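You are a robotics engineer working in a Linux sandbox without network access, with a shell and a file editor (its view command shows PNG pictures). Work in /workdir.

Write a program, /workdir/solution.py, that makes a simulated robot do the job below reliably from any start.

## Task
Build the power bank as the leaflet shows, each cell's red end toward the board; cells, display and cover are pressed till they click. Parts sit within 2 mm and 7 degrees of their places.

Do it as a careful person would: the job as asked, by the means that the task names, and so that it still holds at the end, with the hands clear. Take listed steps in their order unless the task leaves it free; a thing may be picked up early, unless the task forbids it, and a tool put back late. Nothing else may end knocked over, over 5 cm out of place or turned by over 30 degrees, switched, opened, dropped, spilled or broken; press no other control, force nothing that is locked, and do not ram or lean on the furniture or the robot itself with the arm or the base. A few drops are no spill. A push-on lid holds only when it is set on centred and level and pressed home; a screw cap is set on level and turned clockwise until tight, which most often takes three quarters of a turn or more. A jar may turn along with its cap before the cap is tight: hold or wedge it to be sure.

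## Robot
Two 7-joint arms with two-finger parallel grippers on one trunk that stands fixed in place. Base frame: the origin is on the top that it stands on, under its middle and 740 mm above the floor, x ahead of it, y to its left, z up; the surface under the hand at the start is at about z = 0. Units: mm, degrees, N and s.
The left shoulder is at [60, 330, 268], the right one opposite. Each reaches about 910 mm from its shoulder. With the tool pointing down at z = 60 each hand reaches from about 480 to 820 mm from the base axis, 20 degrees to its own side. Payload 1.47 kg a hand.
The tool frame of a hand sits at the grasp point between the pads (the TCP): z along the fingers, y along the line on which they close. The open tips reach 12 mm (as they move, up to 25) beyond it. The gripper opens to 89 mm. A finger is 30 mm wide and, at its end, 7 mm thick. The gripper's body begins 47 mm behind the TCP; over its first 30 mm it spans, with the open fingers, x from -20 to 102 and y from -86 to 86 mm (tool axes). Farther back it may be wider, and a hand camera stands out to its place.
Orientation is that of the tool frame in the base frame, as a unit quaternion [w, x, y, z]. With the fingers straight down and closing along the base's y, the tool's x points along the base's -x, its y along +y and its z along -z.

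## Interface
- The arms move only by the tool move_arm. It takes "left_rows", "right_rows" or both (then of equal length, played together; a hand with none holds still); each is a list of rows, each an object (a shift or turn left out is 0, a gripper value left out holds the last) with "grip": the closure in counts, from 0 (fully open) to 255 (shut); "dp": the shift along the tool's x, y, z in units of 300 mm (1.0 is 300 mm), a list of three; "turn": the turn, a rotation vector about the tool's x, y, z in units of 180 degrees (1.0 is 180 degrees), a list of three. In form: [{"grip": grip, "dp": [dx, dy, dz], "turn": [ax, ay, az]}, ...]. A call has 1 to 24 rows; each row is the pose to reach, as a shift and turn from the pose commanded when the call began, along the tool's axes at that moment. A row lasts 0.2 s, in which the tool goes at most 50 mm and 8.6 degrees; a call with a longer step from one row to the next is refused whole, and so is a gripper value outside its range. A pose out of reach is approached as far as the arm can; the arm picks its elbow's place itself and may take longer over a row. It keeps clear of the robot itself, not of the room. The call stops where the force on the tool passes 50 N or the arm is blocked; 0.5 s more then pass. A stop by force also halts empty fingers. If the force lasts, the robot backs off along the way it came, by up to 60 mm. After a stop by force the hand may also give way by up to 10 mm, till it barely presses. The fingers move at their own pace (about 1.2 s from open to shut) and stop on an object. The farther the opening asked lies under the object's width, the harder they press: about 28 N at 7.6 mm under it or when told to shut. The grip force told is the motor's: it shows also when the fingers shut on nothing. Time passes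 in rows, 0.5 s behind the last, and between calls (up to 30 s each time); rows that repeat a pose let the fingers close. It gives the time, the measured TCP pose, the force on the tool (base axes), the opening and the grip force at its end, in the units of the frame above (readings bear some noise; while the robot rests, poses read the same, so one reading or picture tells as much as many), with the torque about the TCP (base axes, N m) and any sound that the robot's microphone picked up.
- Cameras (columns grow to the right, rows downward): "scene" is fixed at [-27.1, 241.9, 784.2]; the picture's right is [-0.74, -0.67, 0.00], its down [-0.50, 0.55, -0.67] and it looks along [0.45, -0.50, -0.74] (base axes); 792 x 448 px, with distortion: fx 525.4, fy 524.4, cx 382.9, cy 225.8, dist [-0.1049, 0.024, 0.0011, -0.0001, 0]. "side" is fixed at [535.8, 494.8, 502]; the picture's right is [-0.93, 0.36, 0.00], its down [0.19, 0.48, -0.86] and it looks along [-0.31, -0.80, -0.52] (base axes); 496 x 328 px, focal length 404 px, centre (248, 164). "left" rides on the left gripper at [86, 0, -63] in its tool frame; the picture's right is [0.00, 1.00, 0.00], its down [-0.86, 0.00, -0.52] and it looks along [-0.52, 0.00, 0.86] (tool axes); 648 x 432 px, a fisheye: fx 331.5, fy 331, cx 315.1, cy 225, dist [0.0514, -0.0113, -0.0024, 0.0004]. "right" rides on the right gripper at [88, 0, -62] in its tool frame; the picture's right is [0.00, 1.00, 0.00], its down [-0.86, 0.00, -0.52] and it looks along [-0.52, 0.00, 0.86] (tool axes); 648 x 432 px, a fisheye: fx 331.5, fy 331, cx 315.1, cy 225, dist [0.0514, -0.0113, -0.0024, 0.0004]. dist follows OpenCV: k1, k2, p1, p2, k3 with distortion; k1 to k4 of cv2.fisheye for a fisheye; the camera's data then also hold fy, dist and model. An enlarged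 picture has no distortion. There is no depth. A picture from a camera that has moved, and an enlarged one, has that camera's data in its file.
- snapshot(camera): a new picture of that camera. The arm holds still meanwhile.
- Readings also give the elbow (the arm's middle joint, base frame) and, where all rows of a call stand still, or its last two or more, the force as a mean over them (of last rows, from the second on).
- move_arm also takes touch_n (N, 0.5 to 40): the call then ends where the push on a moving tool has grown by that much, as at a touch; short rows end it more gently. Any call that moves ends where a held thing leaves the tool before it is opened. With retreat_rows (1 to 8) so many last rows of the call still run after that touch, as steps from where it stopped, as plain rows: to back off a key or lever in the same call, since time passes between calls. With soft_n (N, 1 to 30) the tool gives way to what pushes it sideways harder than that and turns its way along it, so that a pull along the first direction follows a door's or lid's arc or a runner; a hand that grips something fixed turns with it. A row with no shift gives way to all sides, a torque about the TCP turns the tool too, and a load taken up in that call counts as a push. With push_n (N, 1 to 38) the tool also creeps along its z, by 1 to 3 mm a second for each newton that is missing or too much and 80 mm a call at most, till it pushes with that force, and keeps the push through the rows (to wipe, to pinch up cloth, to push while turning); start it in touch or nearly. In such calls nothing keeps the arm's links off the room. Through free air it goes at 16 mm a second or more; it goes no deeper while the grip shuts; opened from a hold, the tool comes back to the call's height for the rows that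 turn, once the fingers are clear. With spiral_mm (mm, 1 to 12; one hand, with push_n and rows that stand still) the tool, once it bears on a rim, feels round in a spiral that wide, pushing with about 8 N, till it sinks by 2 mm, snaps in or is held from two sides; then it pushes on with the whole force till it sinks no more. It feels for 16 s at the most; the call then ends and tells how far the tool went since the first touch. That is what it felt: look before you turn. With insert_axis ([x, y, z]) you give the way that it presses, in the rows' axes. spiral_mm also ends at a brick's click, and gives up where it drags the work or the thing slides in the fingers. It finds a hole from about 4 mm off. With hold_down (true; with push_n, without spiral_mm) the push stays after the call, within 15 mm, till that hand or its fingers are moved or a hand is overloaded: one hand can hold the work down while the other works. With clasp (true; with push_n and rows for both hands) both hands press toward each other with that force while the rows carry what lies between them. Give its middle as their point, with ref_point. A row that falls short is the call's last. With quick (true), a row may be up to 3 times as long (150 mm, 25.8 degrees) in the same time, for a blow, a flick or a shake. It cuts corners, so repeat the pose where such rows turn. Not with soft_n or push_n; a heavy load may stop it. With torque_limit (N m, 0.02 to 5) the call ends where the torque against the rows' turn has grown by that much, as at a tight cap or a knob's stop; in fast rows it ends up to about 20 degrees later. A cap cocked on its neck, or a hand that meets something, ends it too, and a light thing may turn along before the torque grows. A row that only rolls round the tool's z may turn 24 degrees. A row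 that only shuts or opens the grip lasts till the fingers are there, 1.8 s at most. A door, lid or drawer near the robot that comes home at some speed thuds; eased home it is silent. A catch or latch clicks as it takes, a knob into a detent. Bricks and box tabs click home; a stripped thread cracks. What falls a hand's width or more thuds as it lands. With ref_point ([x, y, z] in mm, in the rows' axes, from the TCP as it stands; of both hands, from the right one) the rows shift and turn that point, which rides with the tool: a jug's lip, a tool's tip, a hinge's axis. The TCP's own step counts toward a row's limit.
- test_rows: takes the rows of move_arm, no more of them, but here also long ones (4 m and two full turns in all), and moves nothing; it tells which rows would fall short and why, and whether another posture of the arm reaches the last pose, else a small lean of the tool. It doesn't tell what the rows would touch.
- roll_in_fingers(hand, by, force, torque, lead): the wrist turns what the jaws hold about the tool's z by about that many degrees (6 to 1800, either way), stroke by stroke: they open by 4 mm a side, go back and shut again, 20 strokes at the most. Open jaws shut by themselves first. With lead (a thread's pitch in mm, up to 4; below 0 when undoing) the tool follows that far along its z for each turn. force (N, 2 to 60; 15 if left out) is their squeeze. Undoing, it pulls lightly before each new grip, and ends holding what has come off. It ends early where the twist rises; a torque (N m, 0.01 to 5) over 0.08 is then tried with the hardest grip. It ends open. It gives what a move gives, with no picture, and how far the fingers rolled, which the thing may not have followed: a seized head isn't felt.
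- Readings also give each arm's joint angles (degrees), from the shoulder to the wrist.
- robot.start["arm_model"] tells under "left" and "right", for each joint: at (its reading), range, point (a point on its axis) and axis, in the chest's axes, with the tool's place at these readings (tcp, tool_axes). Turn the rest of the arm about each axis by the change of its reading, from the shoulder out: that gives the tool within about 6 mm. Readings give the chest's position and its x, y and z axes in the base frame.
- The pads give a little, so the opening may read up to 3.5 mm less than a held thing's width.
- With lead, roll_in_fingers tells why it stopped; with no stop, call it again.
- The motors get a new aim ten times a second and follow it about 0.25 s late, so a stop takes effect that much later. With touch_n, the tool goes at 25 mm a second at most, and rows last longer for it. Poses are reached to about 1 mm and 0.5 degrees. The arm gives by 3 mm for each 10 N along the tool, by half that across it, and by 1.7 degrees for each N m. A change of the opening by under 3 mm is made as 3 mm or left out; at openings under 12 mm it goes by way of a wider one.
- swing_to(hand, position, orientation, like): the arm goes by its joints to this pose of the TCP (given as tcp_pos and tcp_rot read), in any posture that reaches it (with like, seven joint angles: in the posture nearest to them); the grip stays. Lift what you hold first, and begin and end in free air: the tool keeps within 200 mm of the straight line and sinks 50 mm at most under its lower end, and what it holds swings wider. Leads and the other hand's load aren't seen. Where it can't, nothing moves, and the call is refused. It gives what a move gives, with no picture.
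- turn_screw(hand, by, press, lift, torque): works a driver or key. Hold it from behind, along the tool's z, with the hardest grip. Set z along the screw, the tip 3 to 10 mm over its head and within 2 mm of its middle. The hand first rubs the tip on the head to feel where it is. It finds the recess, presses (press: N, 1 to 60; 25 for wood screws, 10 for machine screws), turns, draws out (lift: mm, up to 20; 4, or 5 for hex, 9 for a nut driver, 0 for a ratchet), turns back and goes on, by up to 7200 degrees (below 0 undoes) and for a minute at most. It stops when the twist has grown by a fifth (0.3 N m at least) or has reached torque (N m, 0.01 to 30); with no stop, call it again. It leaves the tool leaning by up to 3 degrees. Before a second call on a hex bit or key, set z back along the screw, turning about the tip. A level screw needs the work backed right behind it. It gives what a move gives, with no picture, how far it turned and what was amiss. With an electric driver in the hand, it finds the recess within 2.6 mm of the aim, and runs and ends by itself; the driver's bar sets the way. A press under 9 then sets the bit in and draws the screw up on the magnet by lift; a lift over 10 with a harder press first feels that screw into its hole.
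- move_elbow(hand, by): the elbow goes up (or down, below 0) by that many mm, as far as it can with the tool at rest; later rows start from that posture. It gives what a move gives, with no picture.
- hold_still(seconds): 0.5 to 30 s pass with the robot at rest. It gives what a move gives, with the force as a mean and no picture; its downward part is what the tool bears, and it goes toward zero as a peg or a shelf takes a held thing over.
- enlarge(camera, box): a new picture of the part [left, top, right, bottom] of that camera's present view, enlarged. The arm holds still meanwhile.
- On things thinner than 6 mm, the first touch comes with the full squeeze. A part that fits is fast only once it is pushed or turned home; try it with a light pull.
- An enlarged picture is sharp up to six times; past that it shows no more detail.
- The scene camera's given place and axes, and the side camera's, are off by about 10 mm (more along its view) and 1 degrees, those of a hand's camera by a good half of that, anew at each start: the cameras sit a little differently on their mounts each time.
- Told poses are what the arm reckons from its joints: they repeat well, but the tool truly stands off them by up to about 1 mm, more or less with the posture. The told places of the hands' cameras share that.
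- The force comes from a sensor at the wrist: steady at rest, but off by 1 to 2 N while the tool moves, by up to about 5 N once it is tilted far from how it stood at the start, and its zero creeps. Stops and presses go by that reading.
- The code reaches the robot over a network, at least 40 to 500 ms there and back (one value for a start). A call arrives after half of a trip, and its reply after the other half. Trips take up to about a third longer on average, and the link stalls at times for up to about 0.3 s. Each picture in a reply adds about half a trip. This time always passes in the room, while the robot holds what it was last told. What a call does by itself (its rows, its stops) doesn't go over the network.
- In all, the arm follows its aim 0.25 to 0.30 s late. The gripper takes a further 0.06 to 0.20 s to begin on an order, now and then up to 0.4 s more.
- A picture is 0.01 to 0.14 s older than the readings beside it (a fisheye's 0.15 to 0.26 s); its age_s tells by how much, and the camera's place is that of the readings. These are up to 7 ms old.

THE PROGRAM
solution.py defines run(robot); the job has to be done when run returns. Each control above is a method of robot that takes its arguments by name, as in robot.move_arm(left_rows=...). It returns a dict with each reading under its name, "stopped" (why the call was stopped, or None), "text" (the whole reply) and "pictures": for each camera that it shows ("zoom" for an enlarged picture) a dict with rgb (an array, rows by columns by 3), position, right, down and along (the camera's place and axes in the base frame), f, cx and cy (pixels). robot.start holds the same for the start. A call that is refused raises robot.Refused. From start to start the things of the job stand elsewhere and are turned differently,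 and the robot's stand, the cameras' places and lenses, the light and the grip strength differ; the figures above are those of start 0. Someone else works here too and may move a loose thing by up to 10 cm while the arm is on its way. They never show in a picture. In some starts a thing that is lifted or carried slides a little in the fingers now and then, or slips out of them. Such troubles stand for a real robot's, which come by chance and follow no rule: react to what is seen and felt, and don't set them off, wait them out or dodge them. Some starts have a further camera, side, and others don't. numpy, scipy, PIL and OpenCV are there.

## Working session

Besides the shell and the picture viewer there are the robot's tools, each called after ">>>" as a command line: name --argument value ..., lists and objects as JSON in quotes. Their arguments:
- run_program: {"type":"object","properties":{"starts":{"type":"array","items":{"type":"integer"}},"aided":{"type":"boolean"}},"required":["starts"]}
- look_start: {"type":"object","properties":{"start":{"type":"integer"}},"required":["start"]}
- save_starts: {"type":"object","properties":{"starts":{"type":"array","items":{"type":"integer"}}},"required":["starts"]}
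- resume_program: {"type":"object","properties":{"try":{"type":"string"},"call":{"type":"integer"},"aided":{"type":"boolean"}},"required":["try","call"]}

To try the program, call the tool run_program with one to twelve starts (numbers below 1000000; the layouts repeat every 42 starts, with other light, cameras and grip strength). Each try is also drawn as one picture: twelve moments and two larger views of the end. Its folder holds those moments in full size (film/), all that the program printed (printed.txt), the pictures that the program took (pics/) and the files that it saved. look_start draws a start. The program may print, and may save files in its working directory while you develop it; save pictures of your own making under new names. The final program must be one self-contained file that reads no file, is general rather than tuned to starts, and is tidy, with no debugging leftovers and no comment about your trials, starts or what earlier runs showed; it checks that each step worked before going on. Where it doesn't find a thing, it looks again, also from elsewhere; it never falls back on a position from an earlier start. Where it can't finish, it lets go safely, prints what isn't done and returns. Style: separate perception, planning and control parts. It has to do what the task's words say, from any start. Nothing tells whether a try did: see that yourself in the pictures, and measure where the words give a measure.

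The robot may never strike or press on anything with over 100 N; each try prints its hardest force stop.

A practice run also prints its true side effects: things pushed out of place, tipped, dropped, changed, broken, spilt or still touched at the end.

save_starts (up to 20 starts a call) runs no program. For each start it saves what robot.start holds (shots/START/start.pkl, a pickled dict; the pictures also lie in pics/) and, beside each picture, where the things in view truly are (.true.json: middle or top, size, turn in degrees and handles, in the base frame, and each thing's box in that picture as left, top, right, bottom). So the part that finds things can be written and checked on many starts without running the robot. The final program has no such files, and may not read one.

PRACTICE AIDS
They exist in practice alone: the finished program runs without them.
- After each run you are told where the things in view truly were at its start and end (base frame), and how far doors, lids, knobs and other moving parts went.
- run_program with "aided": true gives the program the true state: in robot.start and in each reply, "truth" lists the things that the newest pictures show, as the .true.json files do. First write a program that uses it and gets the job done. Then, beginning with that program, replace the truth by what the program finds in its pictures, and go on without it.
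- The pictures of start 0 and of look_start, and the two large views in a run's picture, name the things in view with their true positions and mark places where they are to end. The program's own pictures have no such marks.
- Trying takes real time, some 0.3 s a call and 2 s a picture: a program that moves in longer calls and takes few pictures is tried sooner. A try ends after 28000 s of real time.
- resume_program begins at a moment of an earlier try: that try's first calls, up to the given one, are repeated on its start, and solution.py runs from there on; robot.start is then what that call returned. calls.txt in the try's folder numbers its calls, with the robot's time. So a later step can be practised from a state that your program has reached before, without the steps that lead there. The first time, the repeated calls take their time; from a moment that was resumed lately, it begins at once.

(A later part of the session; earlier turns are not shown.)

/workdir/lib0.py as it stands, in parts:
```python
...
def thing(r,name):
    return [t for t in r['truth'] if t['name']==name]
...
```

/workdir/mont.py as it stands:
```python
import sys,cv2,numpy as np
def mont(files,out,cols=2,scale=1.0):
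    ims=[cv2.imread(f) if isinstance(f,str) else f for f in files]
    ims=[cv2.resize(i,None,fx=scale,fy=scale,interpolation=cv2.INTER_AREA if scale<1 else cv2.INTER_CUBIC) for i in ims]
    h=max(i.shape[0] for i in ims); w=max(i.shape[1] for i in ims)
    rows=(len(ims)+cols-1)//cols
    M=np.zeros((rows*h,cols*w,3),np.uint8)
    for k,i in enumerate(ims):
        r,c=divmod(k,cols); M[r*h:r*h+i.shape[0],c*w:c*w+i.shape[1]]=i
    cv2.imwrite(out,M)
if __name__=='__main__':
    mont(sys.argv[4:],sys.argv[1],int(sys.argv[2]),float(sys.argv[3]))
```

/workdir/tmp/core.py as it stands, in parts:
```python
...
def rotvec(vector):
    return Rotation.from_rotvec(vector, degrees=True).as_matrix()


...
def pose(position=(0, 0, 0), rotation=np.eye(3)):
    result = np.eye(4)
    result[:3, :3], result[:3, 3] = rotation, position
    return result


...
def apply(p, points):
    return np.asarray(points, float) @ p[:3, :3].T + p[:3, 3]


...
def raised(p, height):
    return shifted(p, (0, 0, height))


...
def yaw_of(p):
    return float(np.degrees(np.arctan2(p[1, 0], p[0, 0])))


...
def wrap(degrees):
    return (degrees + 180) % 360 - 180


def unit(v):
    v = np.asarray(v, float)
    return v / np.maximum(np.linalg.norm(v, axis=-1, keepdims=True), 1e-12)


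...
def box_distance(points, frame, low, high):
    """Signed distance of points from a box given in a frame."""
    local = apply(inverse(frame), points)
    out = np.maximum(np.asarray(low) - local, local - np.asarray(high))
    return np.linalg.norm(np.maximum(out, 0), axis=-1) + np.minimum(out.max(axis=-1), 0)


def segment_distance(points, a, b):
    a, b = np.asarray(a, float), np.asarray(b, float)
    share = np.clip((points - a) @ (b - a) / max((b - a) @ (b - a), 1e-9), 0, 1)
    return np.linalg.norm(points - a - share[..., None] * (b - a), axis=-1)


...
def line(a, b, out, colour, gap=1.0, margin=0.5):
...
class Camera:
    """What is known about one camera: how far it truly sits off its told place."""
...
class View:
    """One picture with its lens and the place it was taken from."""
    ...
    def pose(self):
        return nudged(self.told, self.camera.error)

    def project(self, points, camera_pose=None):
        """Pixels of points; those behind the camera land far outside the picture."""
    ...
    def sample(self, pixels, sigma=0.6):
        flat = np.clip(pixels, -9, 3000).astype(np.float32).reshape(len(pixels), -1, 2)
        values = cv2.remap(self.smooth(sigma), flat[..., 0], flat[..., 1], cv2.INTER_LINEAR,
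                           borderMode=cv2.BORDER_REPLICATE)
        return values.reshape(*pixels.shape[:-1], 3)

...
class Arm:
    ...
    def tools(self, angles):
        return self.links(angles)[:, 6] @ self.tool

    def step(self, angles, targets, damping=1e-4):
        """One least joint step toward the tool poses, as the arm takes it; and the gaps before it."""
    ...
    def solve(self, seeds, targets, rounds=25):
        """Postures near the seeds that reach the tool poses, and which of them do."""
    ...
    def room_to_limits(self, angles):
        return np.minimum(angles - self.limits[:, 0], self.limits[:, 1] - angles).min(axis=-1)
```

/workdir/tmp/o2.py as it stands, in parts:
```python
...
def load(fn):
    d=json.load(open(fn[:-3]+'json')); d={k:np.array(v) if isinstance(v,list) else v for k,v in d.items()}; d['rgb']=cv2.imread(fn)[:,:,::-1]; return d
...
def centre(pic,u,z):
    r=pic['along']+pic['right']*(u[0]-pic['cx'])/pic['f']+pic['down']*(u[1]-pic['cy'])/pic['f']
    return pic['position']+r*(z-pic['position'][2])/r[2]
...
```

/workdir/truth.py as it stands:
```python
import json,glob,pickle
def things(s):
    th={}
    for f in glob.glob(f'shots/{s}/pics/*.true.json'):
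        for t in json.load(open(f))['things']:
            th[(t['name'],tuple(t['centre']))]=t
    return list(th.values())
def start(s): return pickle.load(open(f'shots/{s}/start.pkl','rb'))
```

View /workdir/tmp/a.png

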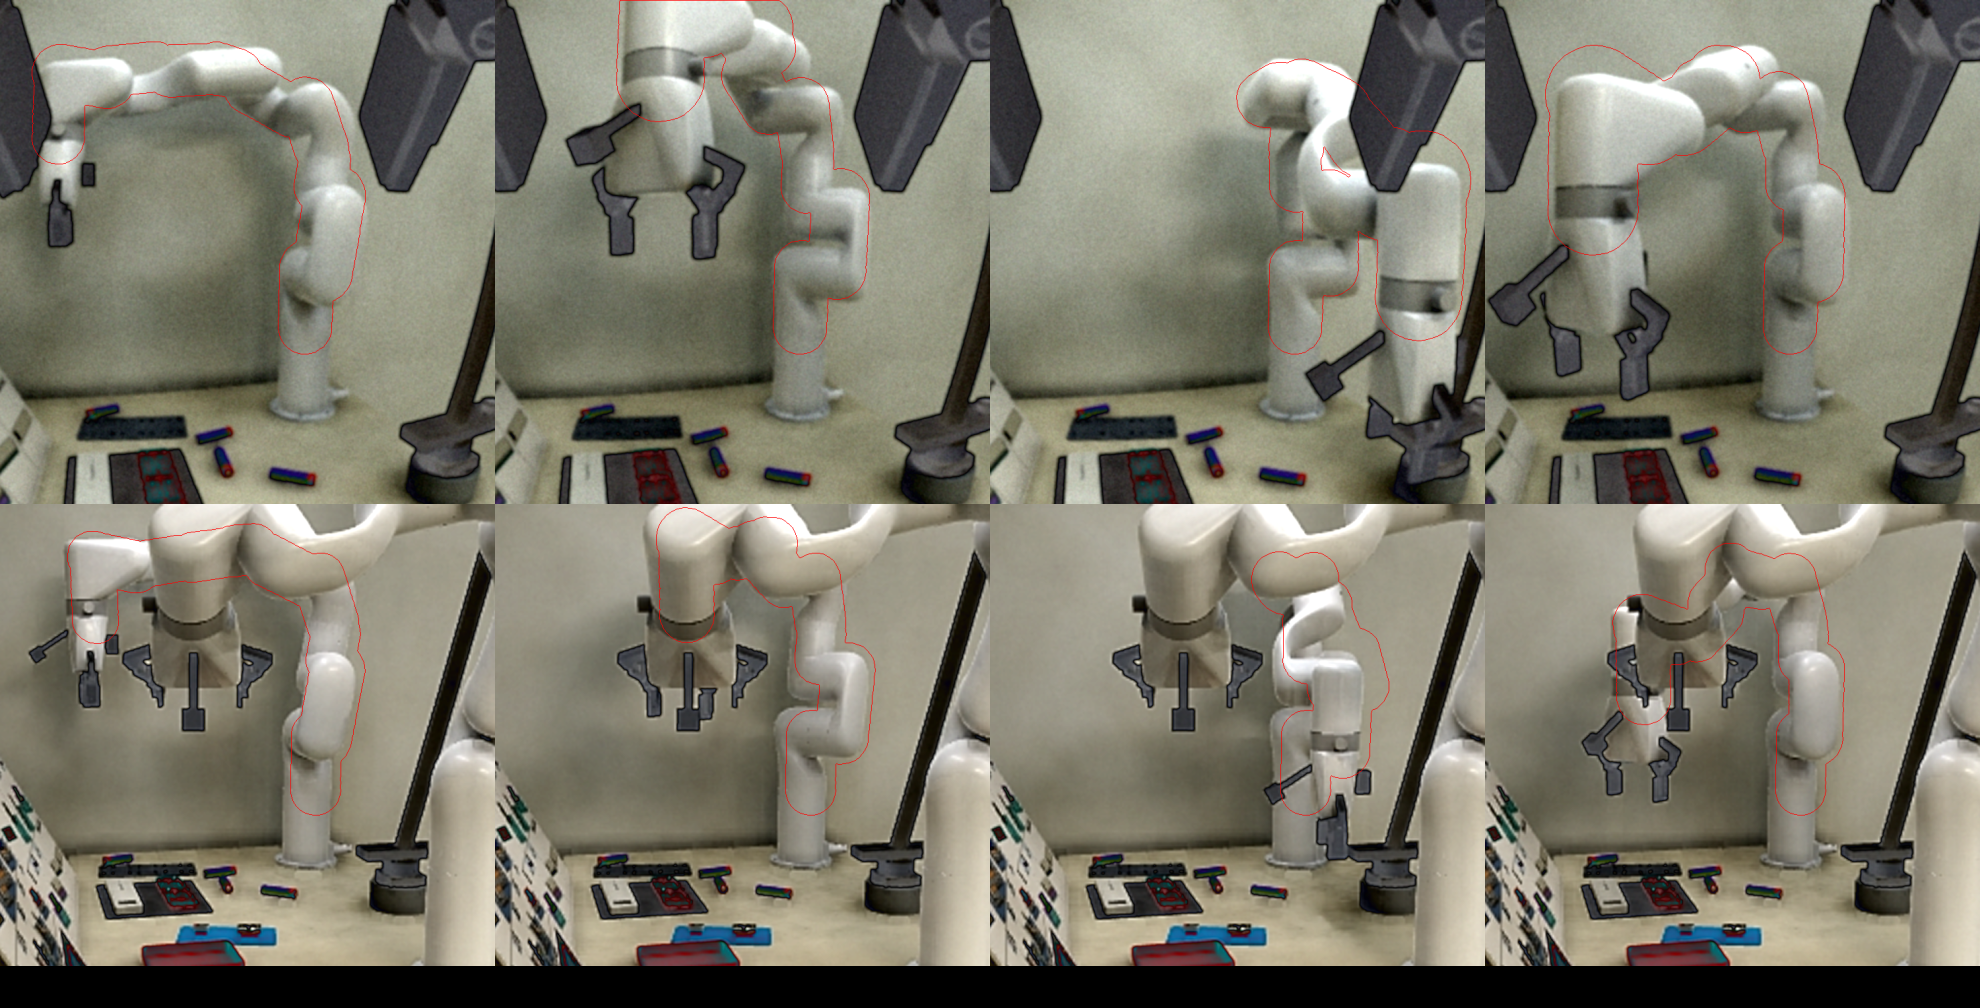

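```bash
cd /workdir; cat > tmp/ov2.py <<'E'
import sys; sys.path.insert(0,'.'); sys.path.insert(0,'tmp')
from core import *
from truth import *
from mont import mont
def planeview(v,o,ex,ey,size,S=3):
    xs=np.arange(size[0],size[1],1/S); ys=np.arange(size[2],size[3],1/S)
    P=np.array(o)+xs[None,:,None]*np.array(ex,float)+ys[:,None,None]*np.array(ey,float)
    im=np.clip(v.sample(v.project(P),0.3),0,255).astype(np.uint8)[...,::-1].copy()
    im=(255*(im/255.)**0.6).astype(np.uint8)
    for x in range(-400,400,50):
        cv2.line(im,(int((x-size[0])*S),0),(int((x-size[0])*S),9999),(0,0,255) if x==0 else (0,255,255),1)
        cv2.line(im,(0,int((x-size[2])*S)),(9999,int((x-size[2])*S)),(0,0,255) if x==0 else (0,255,255),1)
    return im
if __name__=='__main__':
    D=pickle.load(open('runs/017_start23/arm.pkl','rb')); ims=[]
    for c,p,q,ql in D[:3]:
        v=View(p,Camera()); print(c,v.pose[:3,3])
        if c!='scene': ims.append(planeview(v,(0,0,0),(-1,0,0),(0,0,-1),(-130,130,-260,40),2.3))
        ims.append(planeview(v,(0,0,115),(0,-1,0),(-1,0,0),(-130,130,-150,150),2.3))
    for s in range(32):
        d=start(s)
        if 'side' in d['pictures']: print(s,np.round(d['pictures']['side']['position']),end='; ')
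    mont(ims,'tmp/a.png',3,1)
E
python3 tmp/ov2.py
```

```text
left [426.1 379.3 350.6]
scene [165.1 549.3 625.9]
side [ 613.1 1363.4  439.2]
0 [536. 495. 502.]; 1 [615. 900. 511.]; 2 [366. 569. 466.]; 3 [177. 909. 566.]; 4 [430. 592. 362.]; 5 [159. 614. 295.]; 6 [365. 607. 368.]; 7 [485. 556. 428.]; 8 [479. 589. 352.]; 9 [266. 619. 350.]; 10 [456. 546. 387.]; 11 [ 72. 983. 387.]; 12 [178. 566. 371.]; 13 [172. 604. 324.]; 14 [-813. 1267. 1246.]; 15 [284. 574. 435.]; 16 [ 16. -30. 954.]; 17 [248. 950. 592.]; 18 [-42. 873. 378.]; 19 [492. 924. 510.]; 20 [373. 600. 314.]; 21 [-566.  563.  382.]; 22 [286. 912. 517.]; 23 [ 613. 1363.  439.]; 24 [ 32. 916. 468.]; 25 [347. 956. 444.]; 26 [193. 654. 308.]; 27 [-57. 938. 414.]; 28 [337. 553. 471.]; 29 [132. 625. 347.]; 30 [192. 636. 450.]; 31 [165.  29. 950.]; 
```

View /workdir/tmp/a.png

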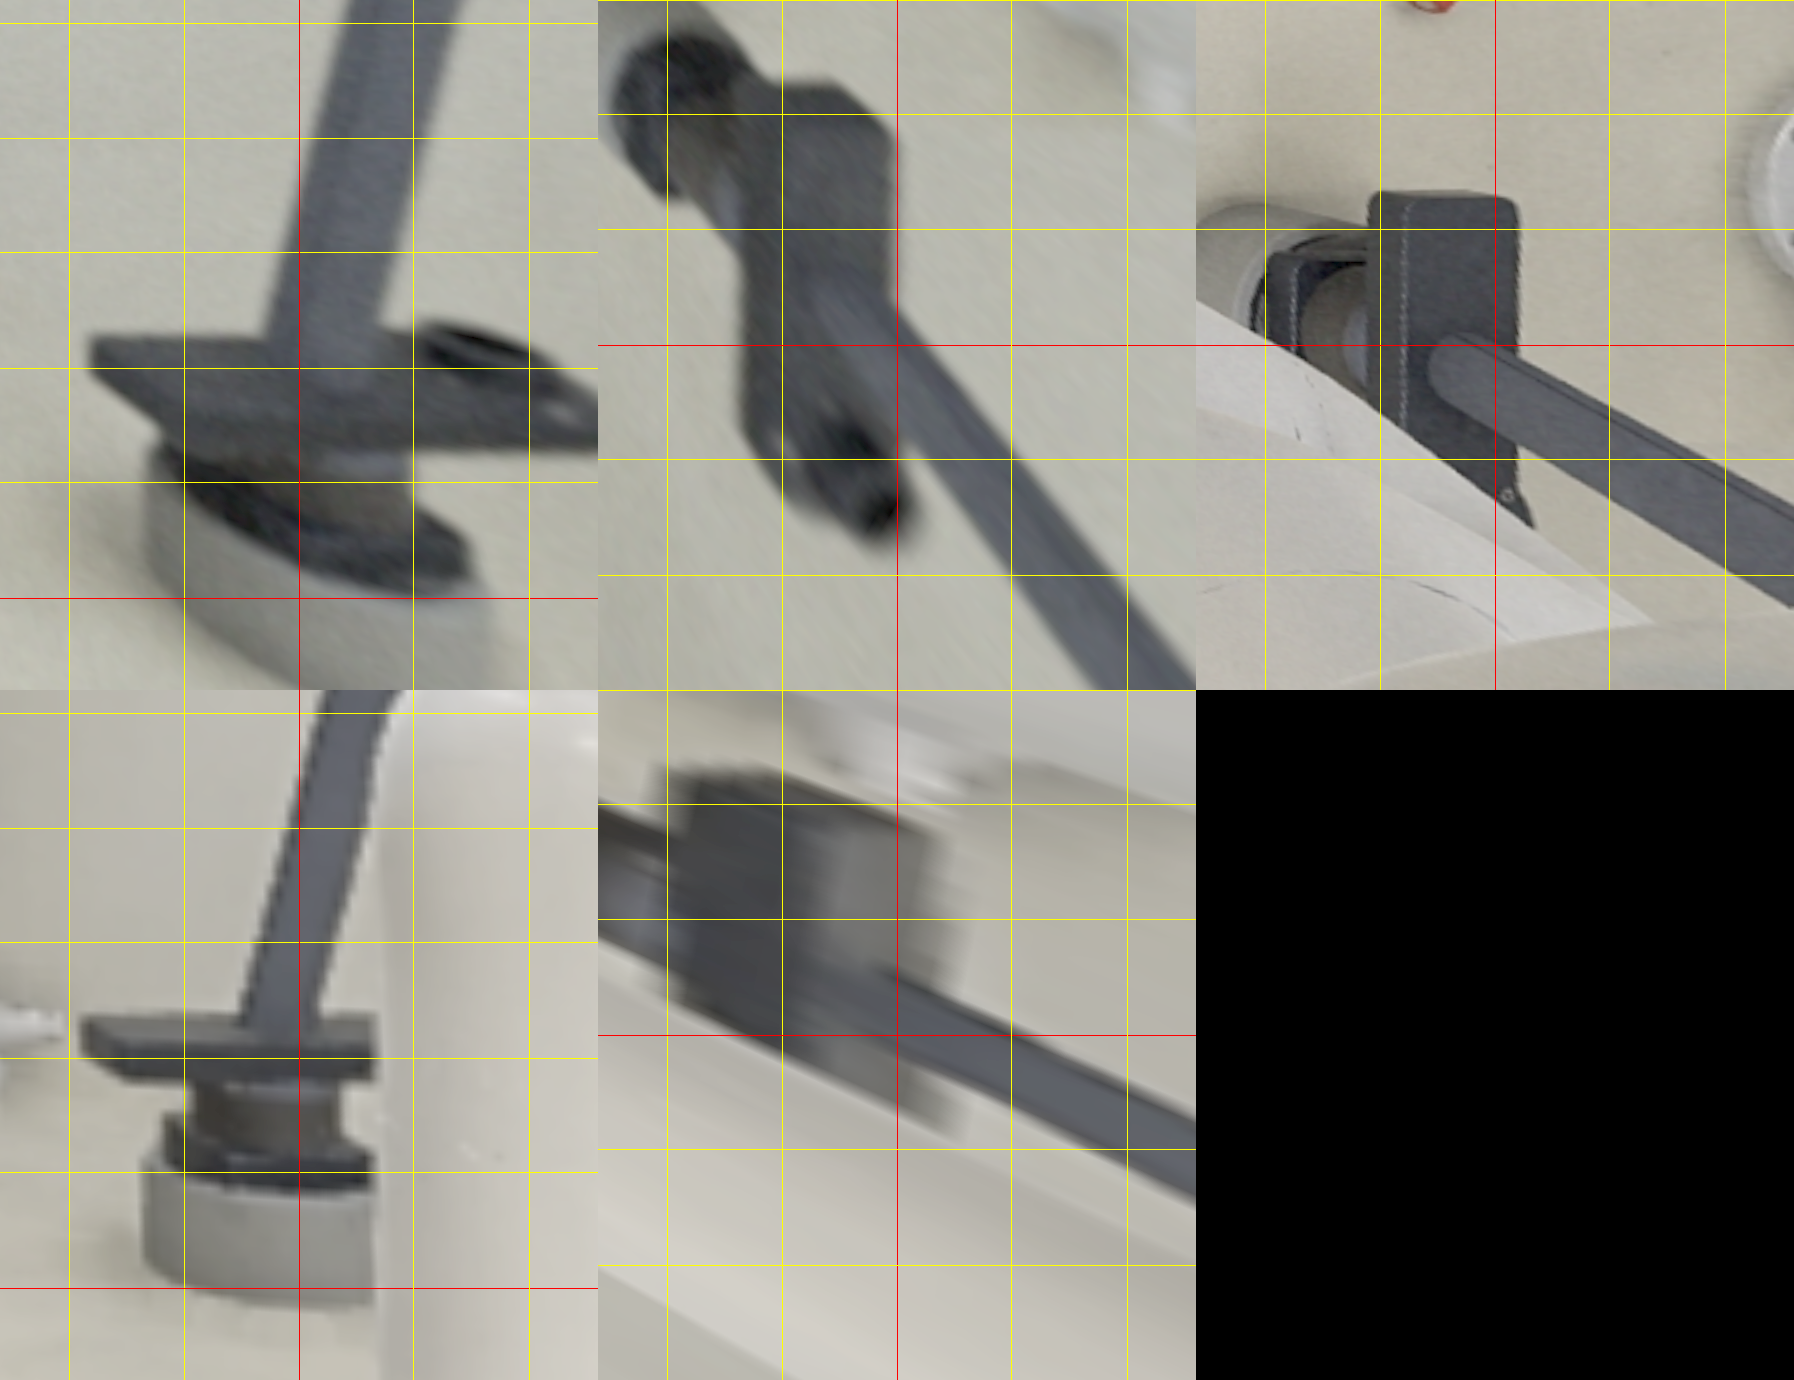

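```bash
cd /workdir; python3 - <<'E'
from truth import *
import numpy as np
for s in range(32):
    d=start(s); T=things(s)
    l=[t for t in T if t['name']=='power bank leaflet']
    cnt={n:sum(t['name']==n for t in T) for n in ('purple cell','power bank case','power bank cover','charger board','charge display')}
    print(s,np.round(d['right_tcp_pos']),np.round(d['right_joint angles']),np.round(d['left_tcp_pos']),l[0]['centre'] if l else None,l[0]['yaw'] if l else None,list(cnt.values()))
E
```

```text
0 [ 299. -354.  245.] [-59. -65.  36. 151.  32.  89. 138.] [388. -43. 291.] [631.0, -164.0, 133.0] -89.0 [4, 1, 1, 1, 1]
1 [ 281. -368.  242.] [-53. -63.  30. 154.  26.  86. 140.] [462. -31. 322.] [643.0, -185.0, 133.0] -88.0 [4, 1, 1, 1, 1]
2 [ 345. -308.  334.] [-46. -48.  32. 131.  23.  92. 157.] [462. -17. 347.] [653.0, -140.0, 133.0] -90.0 [4, 1, 1, 1, 1]
3 [ 405. -361.  295.] [-55. -35.  38. 130.  21.  80. 154.] [389. -47. 284.] [615.0, -127.0, 133.0] -90.0 [4, 1, 1, 1, 1]
4 [ 416. -334.  259.] [-58. -36.  47. 133.  26.  75. 155.] [502. -20. 269.] [595.0, -139.0, 133.0] -93.0 [4, 1, 1, 1, 1]
5 [ 432. -397.  308.] [-60. -28.  40. 123.  18.  79. 153.] [457.  75. 256.] [652.0, -143.0, 133.0] -90.0 [4, 1, 1, 1, 1]
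6 [ 279. -369.  278.] [-56. -63.  28. 148.  25.  92. 138.] [552. -15. 243.] [631.0, -62.0, 133.0] -86.0 [4, 1, 1, 1, 1]
7 [ 373. -401.  347.] [-57. -37.  30. 125.  18.  88. 148.] [512.  -5. 252.] [578.0, -109.0, 133.0] -90.0 [4, 1, 1, 1, 1]
8 [ 288. -362.  342.] [-67. -62.  29. 135.  26. 103. 134.] [461. -37. 217.] [647.0, -174.0, 133.0] -92.0 [4, 1, 1, 1, 1]
9 [ 386. -369.  290.] [-55. -39.  37. 133.  22.  80. 151.] [521. -20. 264.] [542.0, -93.0, 133.0] -90.0 [4, 1, 1, 1, 1]
10 [ 306. -348.  263.] [-60. -64.  36. 147.  32.  91. 139.] [462.  29. 313.] [627.0, -157.0, 133.0] -86.0 [4, 1, 1, 1, 1]
11 [ 336. -368.  348.] [-52. -46.  27. 130.  19.  93. 149.] [460. -56. 218.] [647.0, -58.0, 133.0] -91.0 [4, 1, 1, 1, 1]
12 [ 355. -375.  346.] [-51. -42.  28. 128.  18.  90. 151.] [389. -49. 314.] [656.0, -128.0, 133.0] -90.0 [4, 1, 1, 1, 1]
13 [ 377. -379.  313.] [-48. -37.  29. 131.  17.  83. 154.] [562.  17. 261.] [645.0, -175.0, 133.0] -93.0 [4, 1, 1, 1, 1]
14 [ 320. -336.  299.] [-65. -63.  37. 139.  33.  97. 138.] [459. -61. 241.] [636.0, -176.0, 133.0] -92.0 [4, 1, 1, 1, 1]
15 [ 402. -318.  294.] [-50. -37.  40. 130.  23.  81. 159.] [390.  35. 279.] [652.0, -169.0, 133.0] -90.0 [4, 1, 1, 1, 1]
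16 [ 254. -387.  283.] [-58. -66.  24. 149.  22.  94. 134.] [387. -60. 336.] [517.0, -179.0, 133.0] -96.0 [4, 1, 1, 1, 1]
17 [ 435. -299.  301.] [-91. -67.  55. 120.  51. 105. 137.] [513.  19. 240.] [601.0, -142.0, 133.0] -91.0 [4, 1, 1, 1, 1]
18 [ 456. -404.  326.] [-61. -21.  42. 116.  14.  80. 157.] [388.  51. 293.] [648.0, -172.0, 133.0] -88.0 [4, 1, 1, 1, 1]
19 [ 348. -405.  328.] [-51. -40.  25. 131.  16.  86. 148.] [460. -50. 217.] [647.0, -137.0, 133.0] -92.0 [4, 1, 1, 1, 1]
20 [ 296. -355.  333.] [-67. -62.  31. 135.  28. 102. 135.] [501. -18. 293.] [638.0, -121.0, 133.0] -89.0 [4, 1, 1, 1, 1]
21 [ 296. -357.  331.] [-67. -63.  31. 136.  28. 102. 134.] [386. -65. 287.] [629.0, -176.0, 133.0] -89.0 [4, 1, 1, 1, 1]
22 [ 300. -352.  265.] [-60. -64.  35. 147.  31.  92. 138.] [461.  36. 346.] [652.0, -119.0, 133.0] -89.0 [4, 1, 1, 1, 1]
23 [ 410. -325.  324.] [-53. -36.  40. 124.  22.  85. 159.] [390.  40. 298.] [631.0, -91.0, 133.0] -93.0 [4, 1, 1, 1, 1]
24 [ 290. -361.  326.] [-56. -59.  26. 138.  23.  97. 141.] [462. -33. 267.] [599.0, -150.0, 133.0] -92.0 [4, 1, 1, 1, 1]
25 [ 414. -359.  308.] [-56. -34.  40. 126.  21.  81. 155.] [522.  45. 340.] [643.0, -128.0, 133.0] -91.0 [4, 1, 1, 1, 1]
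26 [ 406. -411.  346.] [-61. -31.  36. 120.  17.  86. 149.] [463. -21. 323.] [647.0, -118.0, 133.0] -90.0 [4, 1, 1, 1, 1]
27 [ 362. -371.  320.] [-48. -40.  28. 132.  18.  85. 153.] [463.  -9. 317.] [645.0, -81.0, 133.0] -92.0 [4, 1, 1, 1, 1]
28 [ 378. -409.  328.] [-94. -58.  47. 124.  39. 101. 124.] [460. -53. 238.] [636.0, -118.0, 133.0] -88.0 [4, 1, 1, 1, 1]
29 [ 297. -405.  285.] [-60. -55.  27. 144.  22.  88. 136.] [387. -60. 317.] [641.0, -107.0, 133.0] -87.0 [4, 1, 1, 1, 1]
30 [ 426. -313.  283.] [-90. -67.  56. 124.  51. 102. 135.] [457.  71. 261.] [644.0, -115.0, 133.0] -92.0 [4, 1, 1, 1, 1]
31 [ 413. -338.  257.] [-54. -34.  44. 134.  24.  74. 157.] [523.  18. 296.] [656.0, -109.0, 133.0] -90.0 [4, 1, 1, 1, 1]
```

```bash
cd /workdir; cat > src/g_plan.py <<'E'

    def follow(self, angles, paths):
        """The postures along paths of tool poses (path, step, 4, 4), and which paths the arm can keep to."""
        postures, kept = np.empty((*paths.shape[:2], 7)), np.ones(len(paths), bool)
        angles = np.broadcast_to(angles, (len(paths), 7))
        for index in range(paths.shape[1]):
            after, gaps = self.step(self.step(angles, paths[:, index])[0], paths[:, index])
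            kept &= (gaps < 3) & (np.abs(after - angles).max(axis=1) < 22)
            postures[:, index] = angles = after
        return postures, kept


def spheres_along(a, b, radius, count):
    return np.c_[np.linspace(a, b, count), np.full(count, radius)]


# Spheres round the links, by link, from the shoulder with all joints at zero.
LINK_SPHERES = {0: spheres_along((0, 0, -250), (0, 0, 0), 50, 7),
                1: np.r_[spheres_along((0, 65, 0), (0, 65, 130), 52, 4), [(0, 0, 170, 50)]],
                2: spheres_along((10, 0, 220), (52, 0, 293), 52, 2),
                3: np.r_[spheres_along((52, -70, 293), (0, -65, 370), 52, 2), [(-25, -20, 430, 52)]],
                4: [(-25, 0, 500, 46), (-25, -35, 570, 44), (-25, -35, 635, 42)],
                5: [(-25, 0, 635, 42), (-63, 0, 645, 46), (-101, 0, 635, 46), (-101, 0, 690, 42)]}
DOWN = np.diag([-1.0, 1.0, -1.0])
OPEN = 89.0


def tip_reach(width):
    """How far the finger tips reach beyond the TCP; they swing on an arc."""
    return np.sqrt(55 ** 2 - (width / 2 - 9) ** 2) - 30.05


def hand_spheres(width):
    """Points on the fingers and spheres round the rest of the hand, in the tool frame."""
    half, tip = width / 2, tip_reach(width)
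    one_side = [(x, half + y, tip + z, 0) for x in np.linspace(-15, 15, 5) for y, z in ((0, 0), (7, 0))]
    one_side += [(x, half + 13, tip + z, 0) for x in (-15, 0, 15) for z in (-11, -30)]
    one_side += [(0, half + 17, tip - 48, 17), (0, 39 + 0.37 * width, -36 - 0.33 * width, 18),
                 (0, 24, -72, 33), (0, 10, -115, 39)]
    middle = [(0, 0, -172, 55), (-40, 0, -94, 26), (-40, 0, -112, 26), (94, 0, -81, 22), (65, 0, -115, 12)]
    return np.r_[one_side, np.multiply(one_side, (1, -1, 1, 1)), middle]


def course_of(tool):
    """A tool pose as position, heading and lean (about the base's x and y), which blend well."""
    axis = np.cross((0, 0, -1), tool[:3, 2])
    lean = unit(axis) * np.degrees(np.arctan2(np.linalg.norm(axis), -tool[2, 2]))
    return np.r_[tool[:3, 3], yaw_of(rotvec(-lean) @ tool[:3, :3] @ DOWN), lean[:2]]


def poses_of(courses):
    courses = np.atleast_2d(courses)
    result = np.tile(np.eye(4), (len(courses), 1, 1))
    result[:, :3, :3] = rotvec(courses[:, [4, 5, 3]] * (1, 1, 0)) @ rotvec(courses[:, [3]] * (0, 0, 1)) @ DOWN
    result[:, :3, 3] = courses[:, :3]
    return result


def path_through(courses, stride=30.0, turn=7.0):
    """Tool poses, one a row, from the first course through the others."""
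    steps = [courses[0]]
    for a, b in zip(courses, courses[1:]):
        count = max(np.linalg.norm((b - a)[:3]) / stride, np.linalg.norm((b - a)[3:]) / turn)
        steps.extend(np.linspace(a, b, int(np.ceil(count - 1e-3)) + 1)[1:])
    return poses_of(np.array(steps))


def straight_path(start, goal, stride=30.0):
    a, b = course_of(start), course_of(goal)
    b[3] = a[3] + wrap(b[3] - a[3])
    return path_through([a, b], stride)


@dataclass
class Load:
    """What moves with the tool: the fingers' opening and perhaps a part, placed in the tool frame."""
    width: float
    shape: Shape = None
    place: np.ndarray = None

    def spheres(self):
        points = np.zeros((0, 3)) if self.shape is None else apply(self.place, self.shape.outline())
        return np.r_[hand_spheres(self.width), np.c_[points, np.zeros(len(points))]]


class Room:
    """The bench with its walls, the robot's own stand, and the things on the bench."""
    SIDE_WALL = -500.0
    LOW, HIGH = np.array([20.0, SIDE_WALL]), np.array([680.0, 240.0])

    def __init__(self, own_base, other_base):
        self.own_base, self.other_base = own_base[:2], other_base[:2]
        self.leaflet = None

    def gap(self, points):
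        """Distance of points from all that stands fast, but for the table top and the arm in use."""
        x, y, z = np.moveaxis(points, -1, 0)
        gaps = [y - self.SIDE_WALL - 3,
                np.maximum(np.hypot(x, y) - 62, z - 80),
                box_distance(points, np.eye(4), (-92, -36, 72), (92, 36, 122)),
                segment_distance(points, (0, 0, 110), (-170, 0, 820)) - 28,
                np.linalg.norm(points[..., :2] - self.other_base, axis=-1) - 125,
                np.maximum(self.other_base[1] - 45 - y, 320 - z)]
        if self.leaflet is None:
            return np.min([*gaps, np.maximum(440 - x, z - 275), 600 - x], axis=0)
        back_wall = self.leaflet.pose[0, 3] + Leaflet.high[1] - 45 * (z > 240)
        return np.min([*gaps, self.leaflet.gap(points) - 5, back_wall - x], axis=0)

    def base_gap(self, points):
        return np.maximum(np.linalg.norm(points[..., :2] - self.own_base, axis=-1) - 68, points[..., 2] - 18)


class Planner:
    """Finds ways on which the arm, the hand and what it holds stay clear of everything."""
    HUB = np.array([330.0, -130.0, 200.0])
    SWIVELS = (30, 5, 55)
    JOINT_MARGINS = np.array([10, 10, 10, 10, 10, 10, 9])

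    def __init__(self, arm, room):
        self.arm, self.room = arm, room
        self.owners = np.array([link for link, group in LINK_SPHERES.items() for _ in group])
        spheres = np.concatenate(list(LINK_SPHERES.values()))
        self.centres, self.radii = spheres[:, :3] + arm.shoulder, spheres[:, 3]

    # ---- clearances; each is a margin that must not fall below zero

    def hand_margins(self, tools, load, things):
        """Margins of the hand's spheres at tool poses (..., 4, 4), and their places."""
        spheres = load.spheres()
        points = spheres[:, :3] @ np.swapaxes(tools[..., :3, :3], -1, -2) + tools[..., None, :3, 3]
        gaps = np.minimum(self.room.gap(points), self.room.base_gap(points))
        hand = np.arange(len(spheres)) < len(hand_spheres(load.width))
        low = hand & (points[..., 2] - spheres[:, 3] < 60)
        if low.any():
            near = points[low]
            gaps[low] = np.min([gaps[low], near[:, 2] - 1.2, *(thing.gap(near) - 0.8 for thing in things)], axis=0)
        return gaps - spheres[:, 3] + 4 * ~hand, points

    def margins(self, postures, load, things):
        """Margins of the joints, the links and the hand in postures (n, 7)."""
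        links = self.arm.links(postures)
        hand, points = self.hand_margins(links[:, 6] @ self.arm.tool, load, things)
        moved = links[:, self.owners]
        centres = np.einsum('nsab,sb->nsa', moved[..., :3, :3], self.centres) + moved[..., :3, 3]
        inner, outer = self.owners <= 1, self.owners >= 5
        walls = (self.room.gap(centres) - self.radii - np.where(self.owners <= 3, 20, 8))[:, self.owners > 0]
        ends = np.concatenate([points, centres[:, outer]], axis=1)
        sizes = np.r_[load.spheres()[:, 3], self.radii[outer]]
        own = np.min([np.linalg.norm(ends - centre[:, None], axis=-1) - radius for centre, radius
                      in zip(centres[:, inner].swapaxes(0, 1), self.radii[inner])], axis=0) - sizes - 14
        joints = np.minimum(postures - self.arm.limits[:, 0], self.arm.limits[:, 1] - postures)
        return np.concatenate([hand, walls, own, joints - self.JOINT_MARGINS], axis=1)

    def first_clear(self, angles, paths, load, things=(), slack=0.0):
        """The first of the paths that is clear and the posture at its end, or None.

        A margin that is short already at the start must not grow shorter."""
        length = max(map(len, paths))
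        postures, kept = self.arm.follow(angles, np.array([p[np.minimum(np.arange(length), len(p) - 1)]
                                                           for p in paths]))
        kept &= self.arm.room_to_limits(postures).min(axis=1) > 0
        for path, along in zip(itertools.compress(paths, kept), postures[kept]):
            margins = self.margins(along[:len(path)], load, things)
            if np.all(margins >= np.minimum(margins[0] - 0.5, -slack)):
                return path, along[-1]
        return None

    # ---- ways through free air

    def lifted(self, tool, load, height):
        spheres = load.spheres()
        lowest = np.min(apply(tool, spheres[:, :3])[:, 2] - spheres[:, 3])
        return course_of(raised(tool, max(0.0, height - lowest)))

    def way(self, angles, goal, load, things, slack=0.0):
        """A clear path to the goal: up, across (straight or by the middle of the bench), down."""
        start = self.arm.tools(np.atleast_2d(angles))[0]
        height = max([32.0, *(thing.top + 9 for thing in things)])
        begin, a, b, end = course_of(start), self.lifted(start, load, height), \
            self.lifted(goal, load, height), course_of(goal)
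        short = wrap(b[3] - a[3])
        paths = [[], []]
        for turn in (short, short - np.copysign(360, short)):
            b[3] = end[3] = a[3] + turn
            paths[0].append(path_through([begin, a, b, end]))
            for shares in ((0.5, 0.5), (0, 1), (1, 1), (0, 0)):
                middle = [np.r_[self.HUB[:2], max(a[2], b[2]), a[3] + share * turn, 0, 0] for share in shares]
                paths[1].append(path_through([begin, a, *middle, b, end]))
        return (self.first_clear(angles, paths[0], load, things, slack)
                or self.first_clear(angles, paths[1], load, things, slack))

    def rehearse(self, angles, moves):
        """Whether the arm can make these moves, one after the other, from a posture."""
        for move in moves:
            if move.free:
                found = self.way(angles, move.goal, move.load, move.things)
            else:
                path = straight_path(self.arm.tools(np.atleast_2d(angles))[0], move.goal, 12.0)
                found = self.first_clear(angles, [path], move.load, move.things)
            if found is None:
                return False
            angles = found[1]
        return True

    def seeds(self, tools, swivel):
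        """Rough postures for tool poses, with the elbow swung away from the wall."""
        away = tools[:, :3, 3] - self.arm.shoulder
        bearing = np.degrees(np.arctan2(away[:, 1], away[:, 0]))
        heading = np.degrees(np.arctan2(-tools[:, 1, 0], -tools[:, 0, 0]))
        angles = np.tile([0.0, 5, swivel, 125, 0, 55, 0], (len(tools), 1))
        angles[:, 0], angles[:, 6] = bearing - swivel, wrap(180 + bearing - heading)
        return angles * self.arm.signs

    def reachable(self, tools, load):
        """Which tool poses some clear posture reaches."""
        result = np.zeros(len(tools), bool)
        for swivel in self.SWIVELS:
            rest = np.flatnonzero(~result)
            if len(rest):
                angles, reached = self.arm.solve(self.seeds(tools[rest], swivel), tools[rest])
                result[rest] = reached & (self.margins(angles, load, ()).min(axis=1) >= 0)
        return result

    def hub_postures(self):
        bearing = np.degrees(np.arctan2(*(self.HUB - self.arm.shoulder)[1::-1]))
        tool = poses_of(np.r_[self.HUB, 180 + bearing, 0, 0])
        return [self.arm.solve(self.seeds(tool, swivel), tool)[0][0] for swivel in self.SWIVELS]


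@dataclass
class Move:
    """One move of a plan: through free air, or straight."""
    goal: np.ndarray
    load: Load
    things: tuple = ()
    free: bool = False
E
```

```text
(no output)
```

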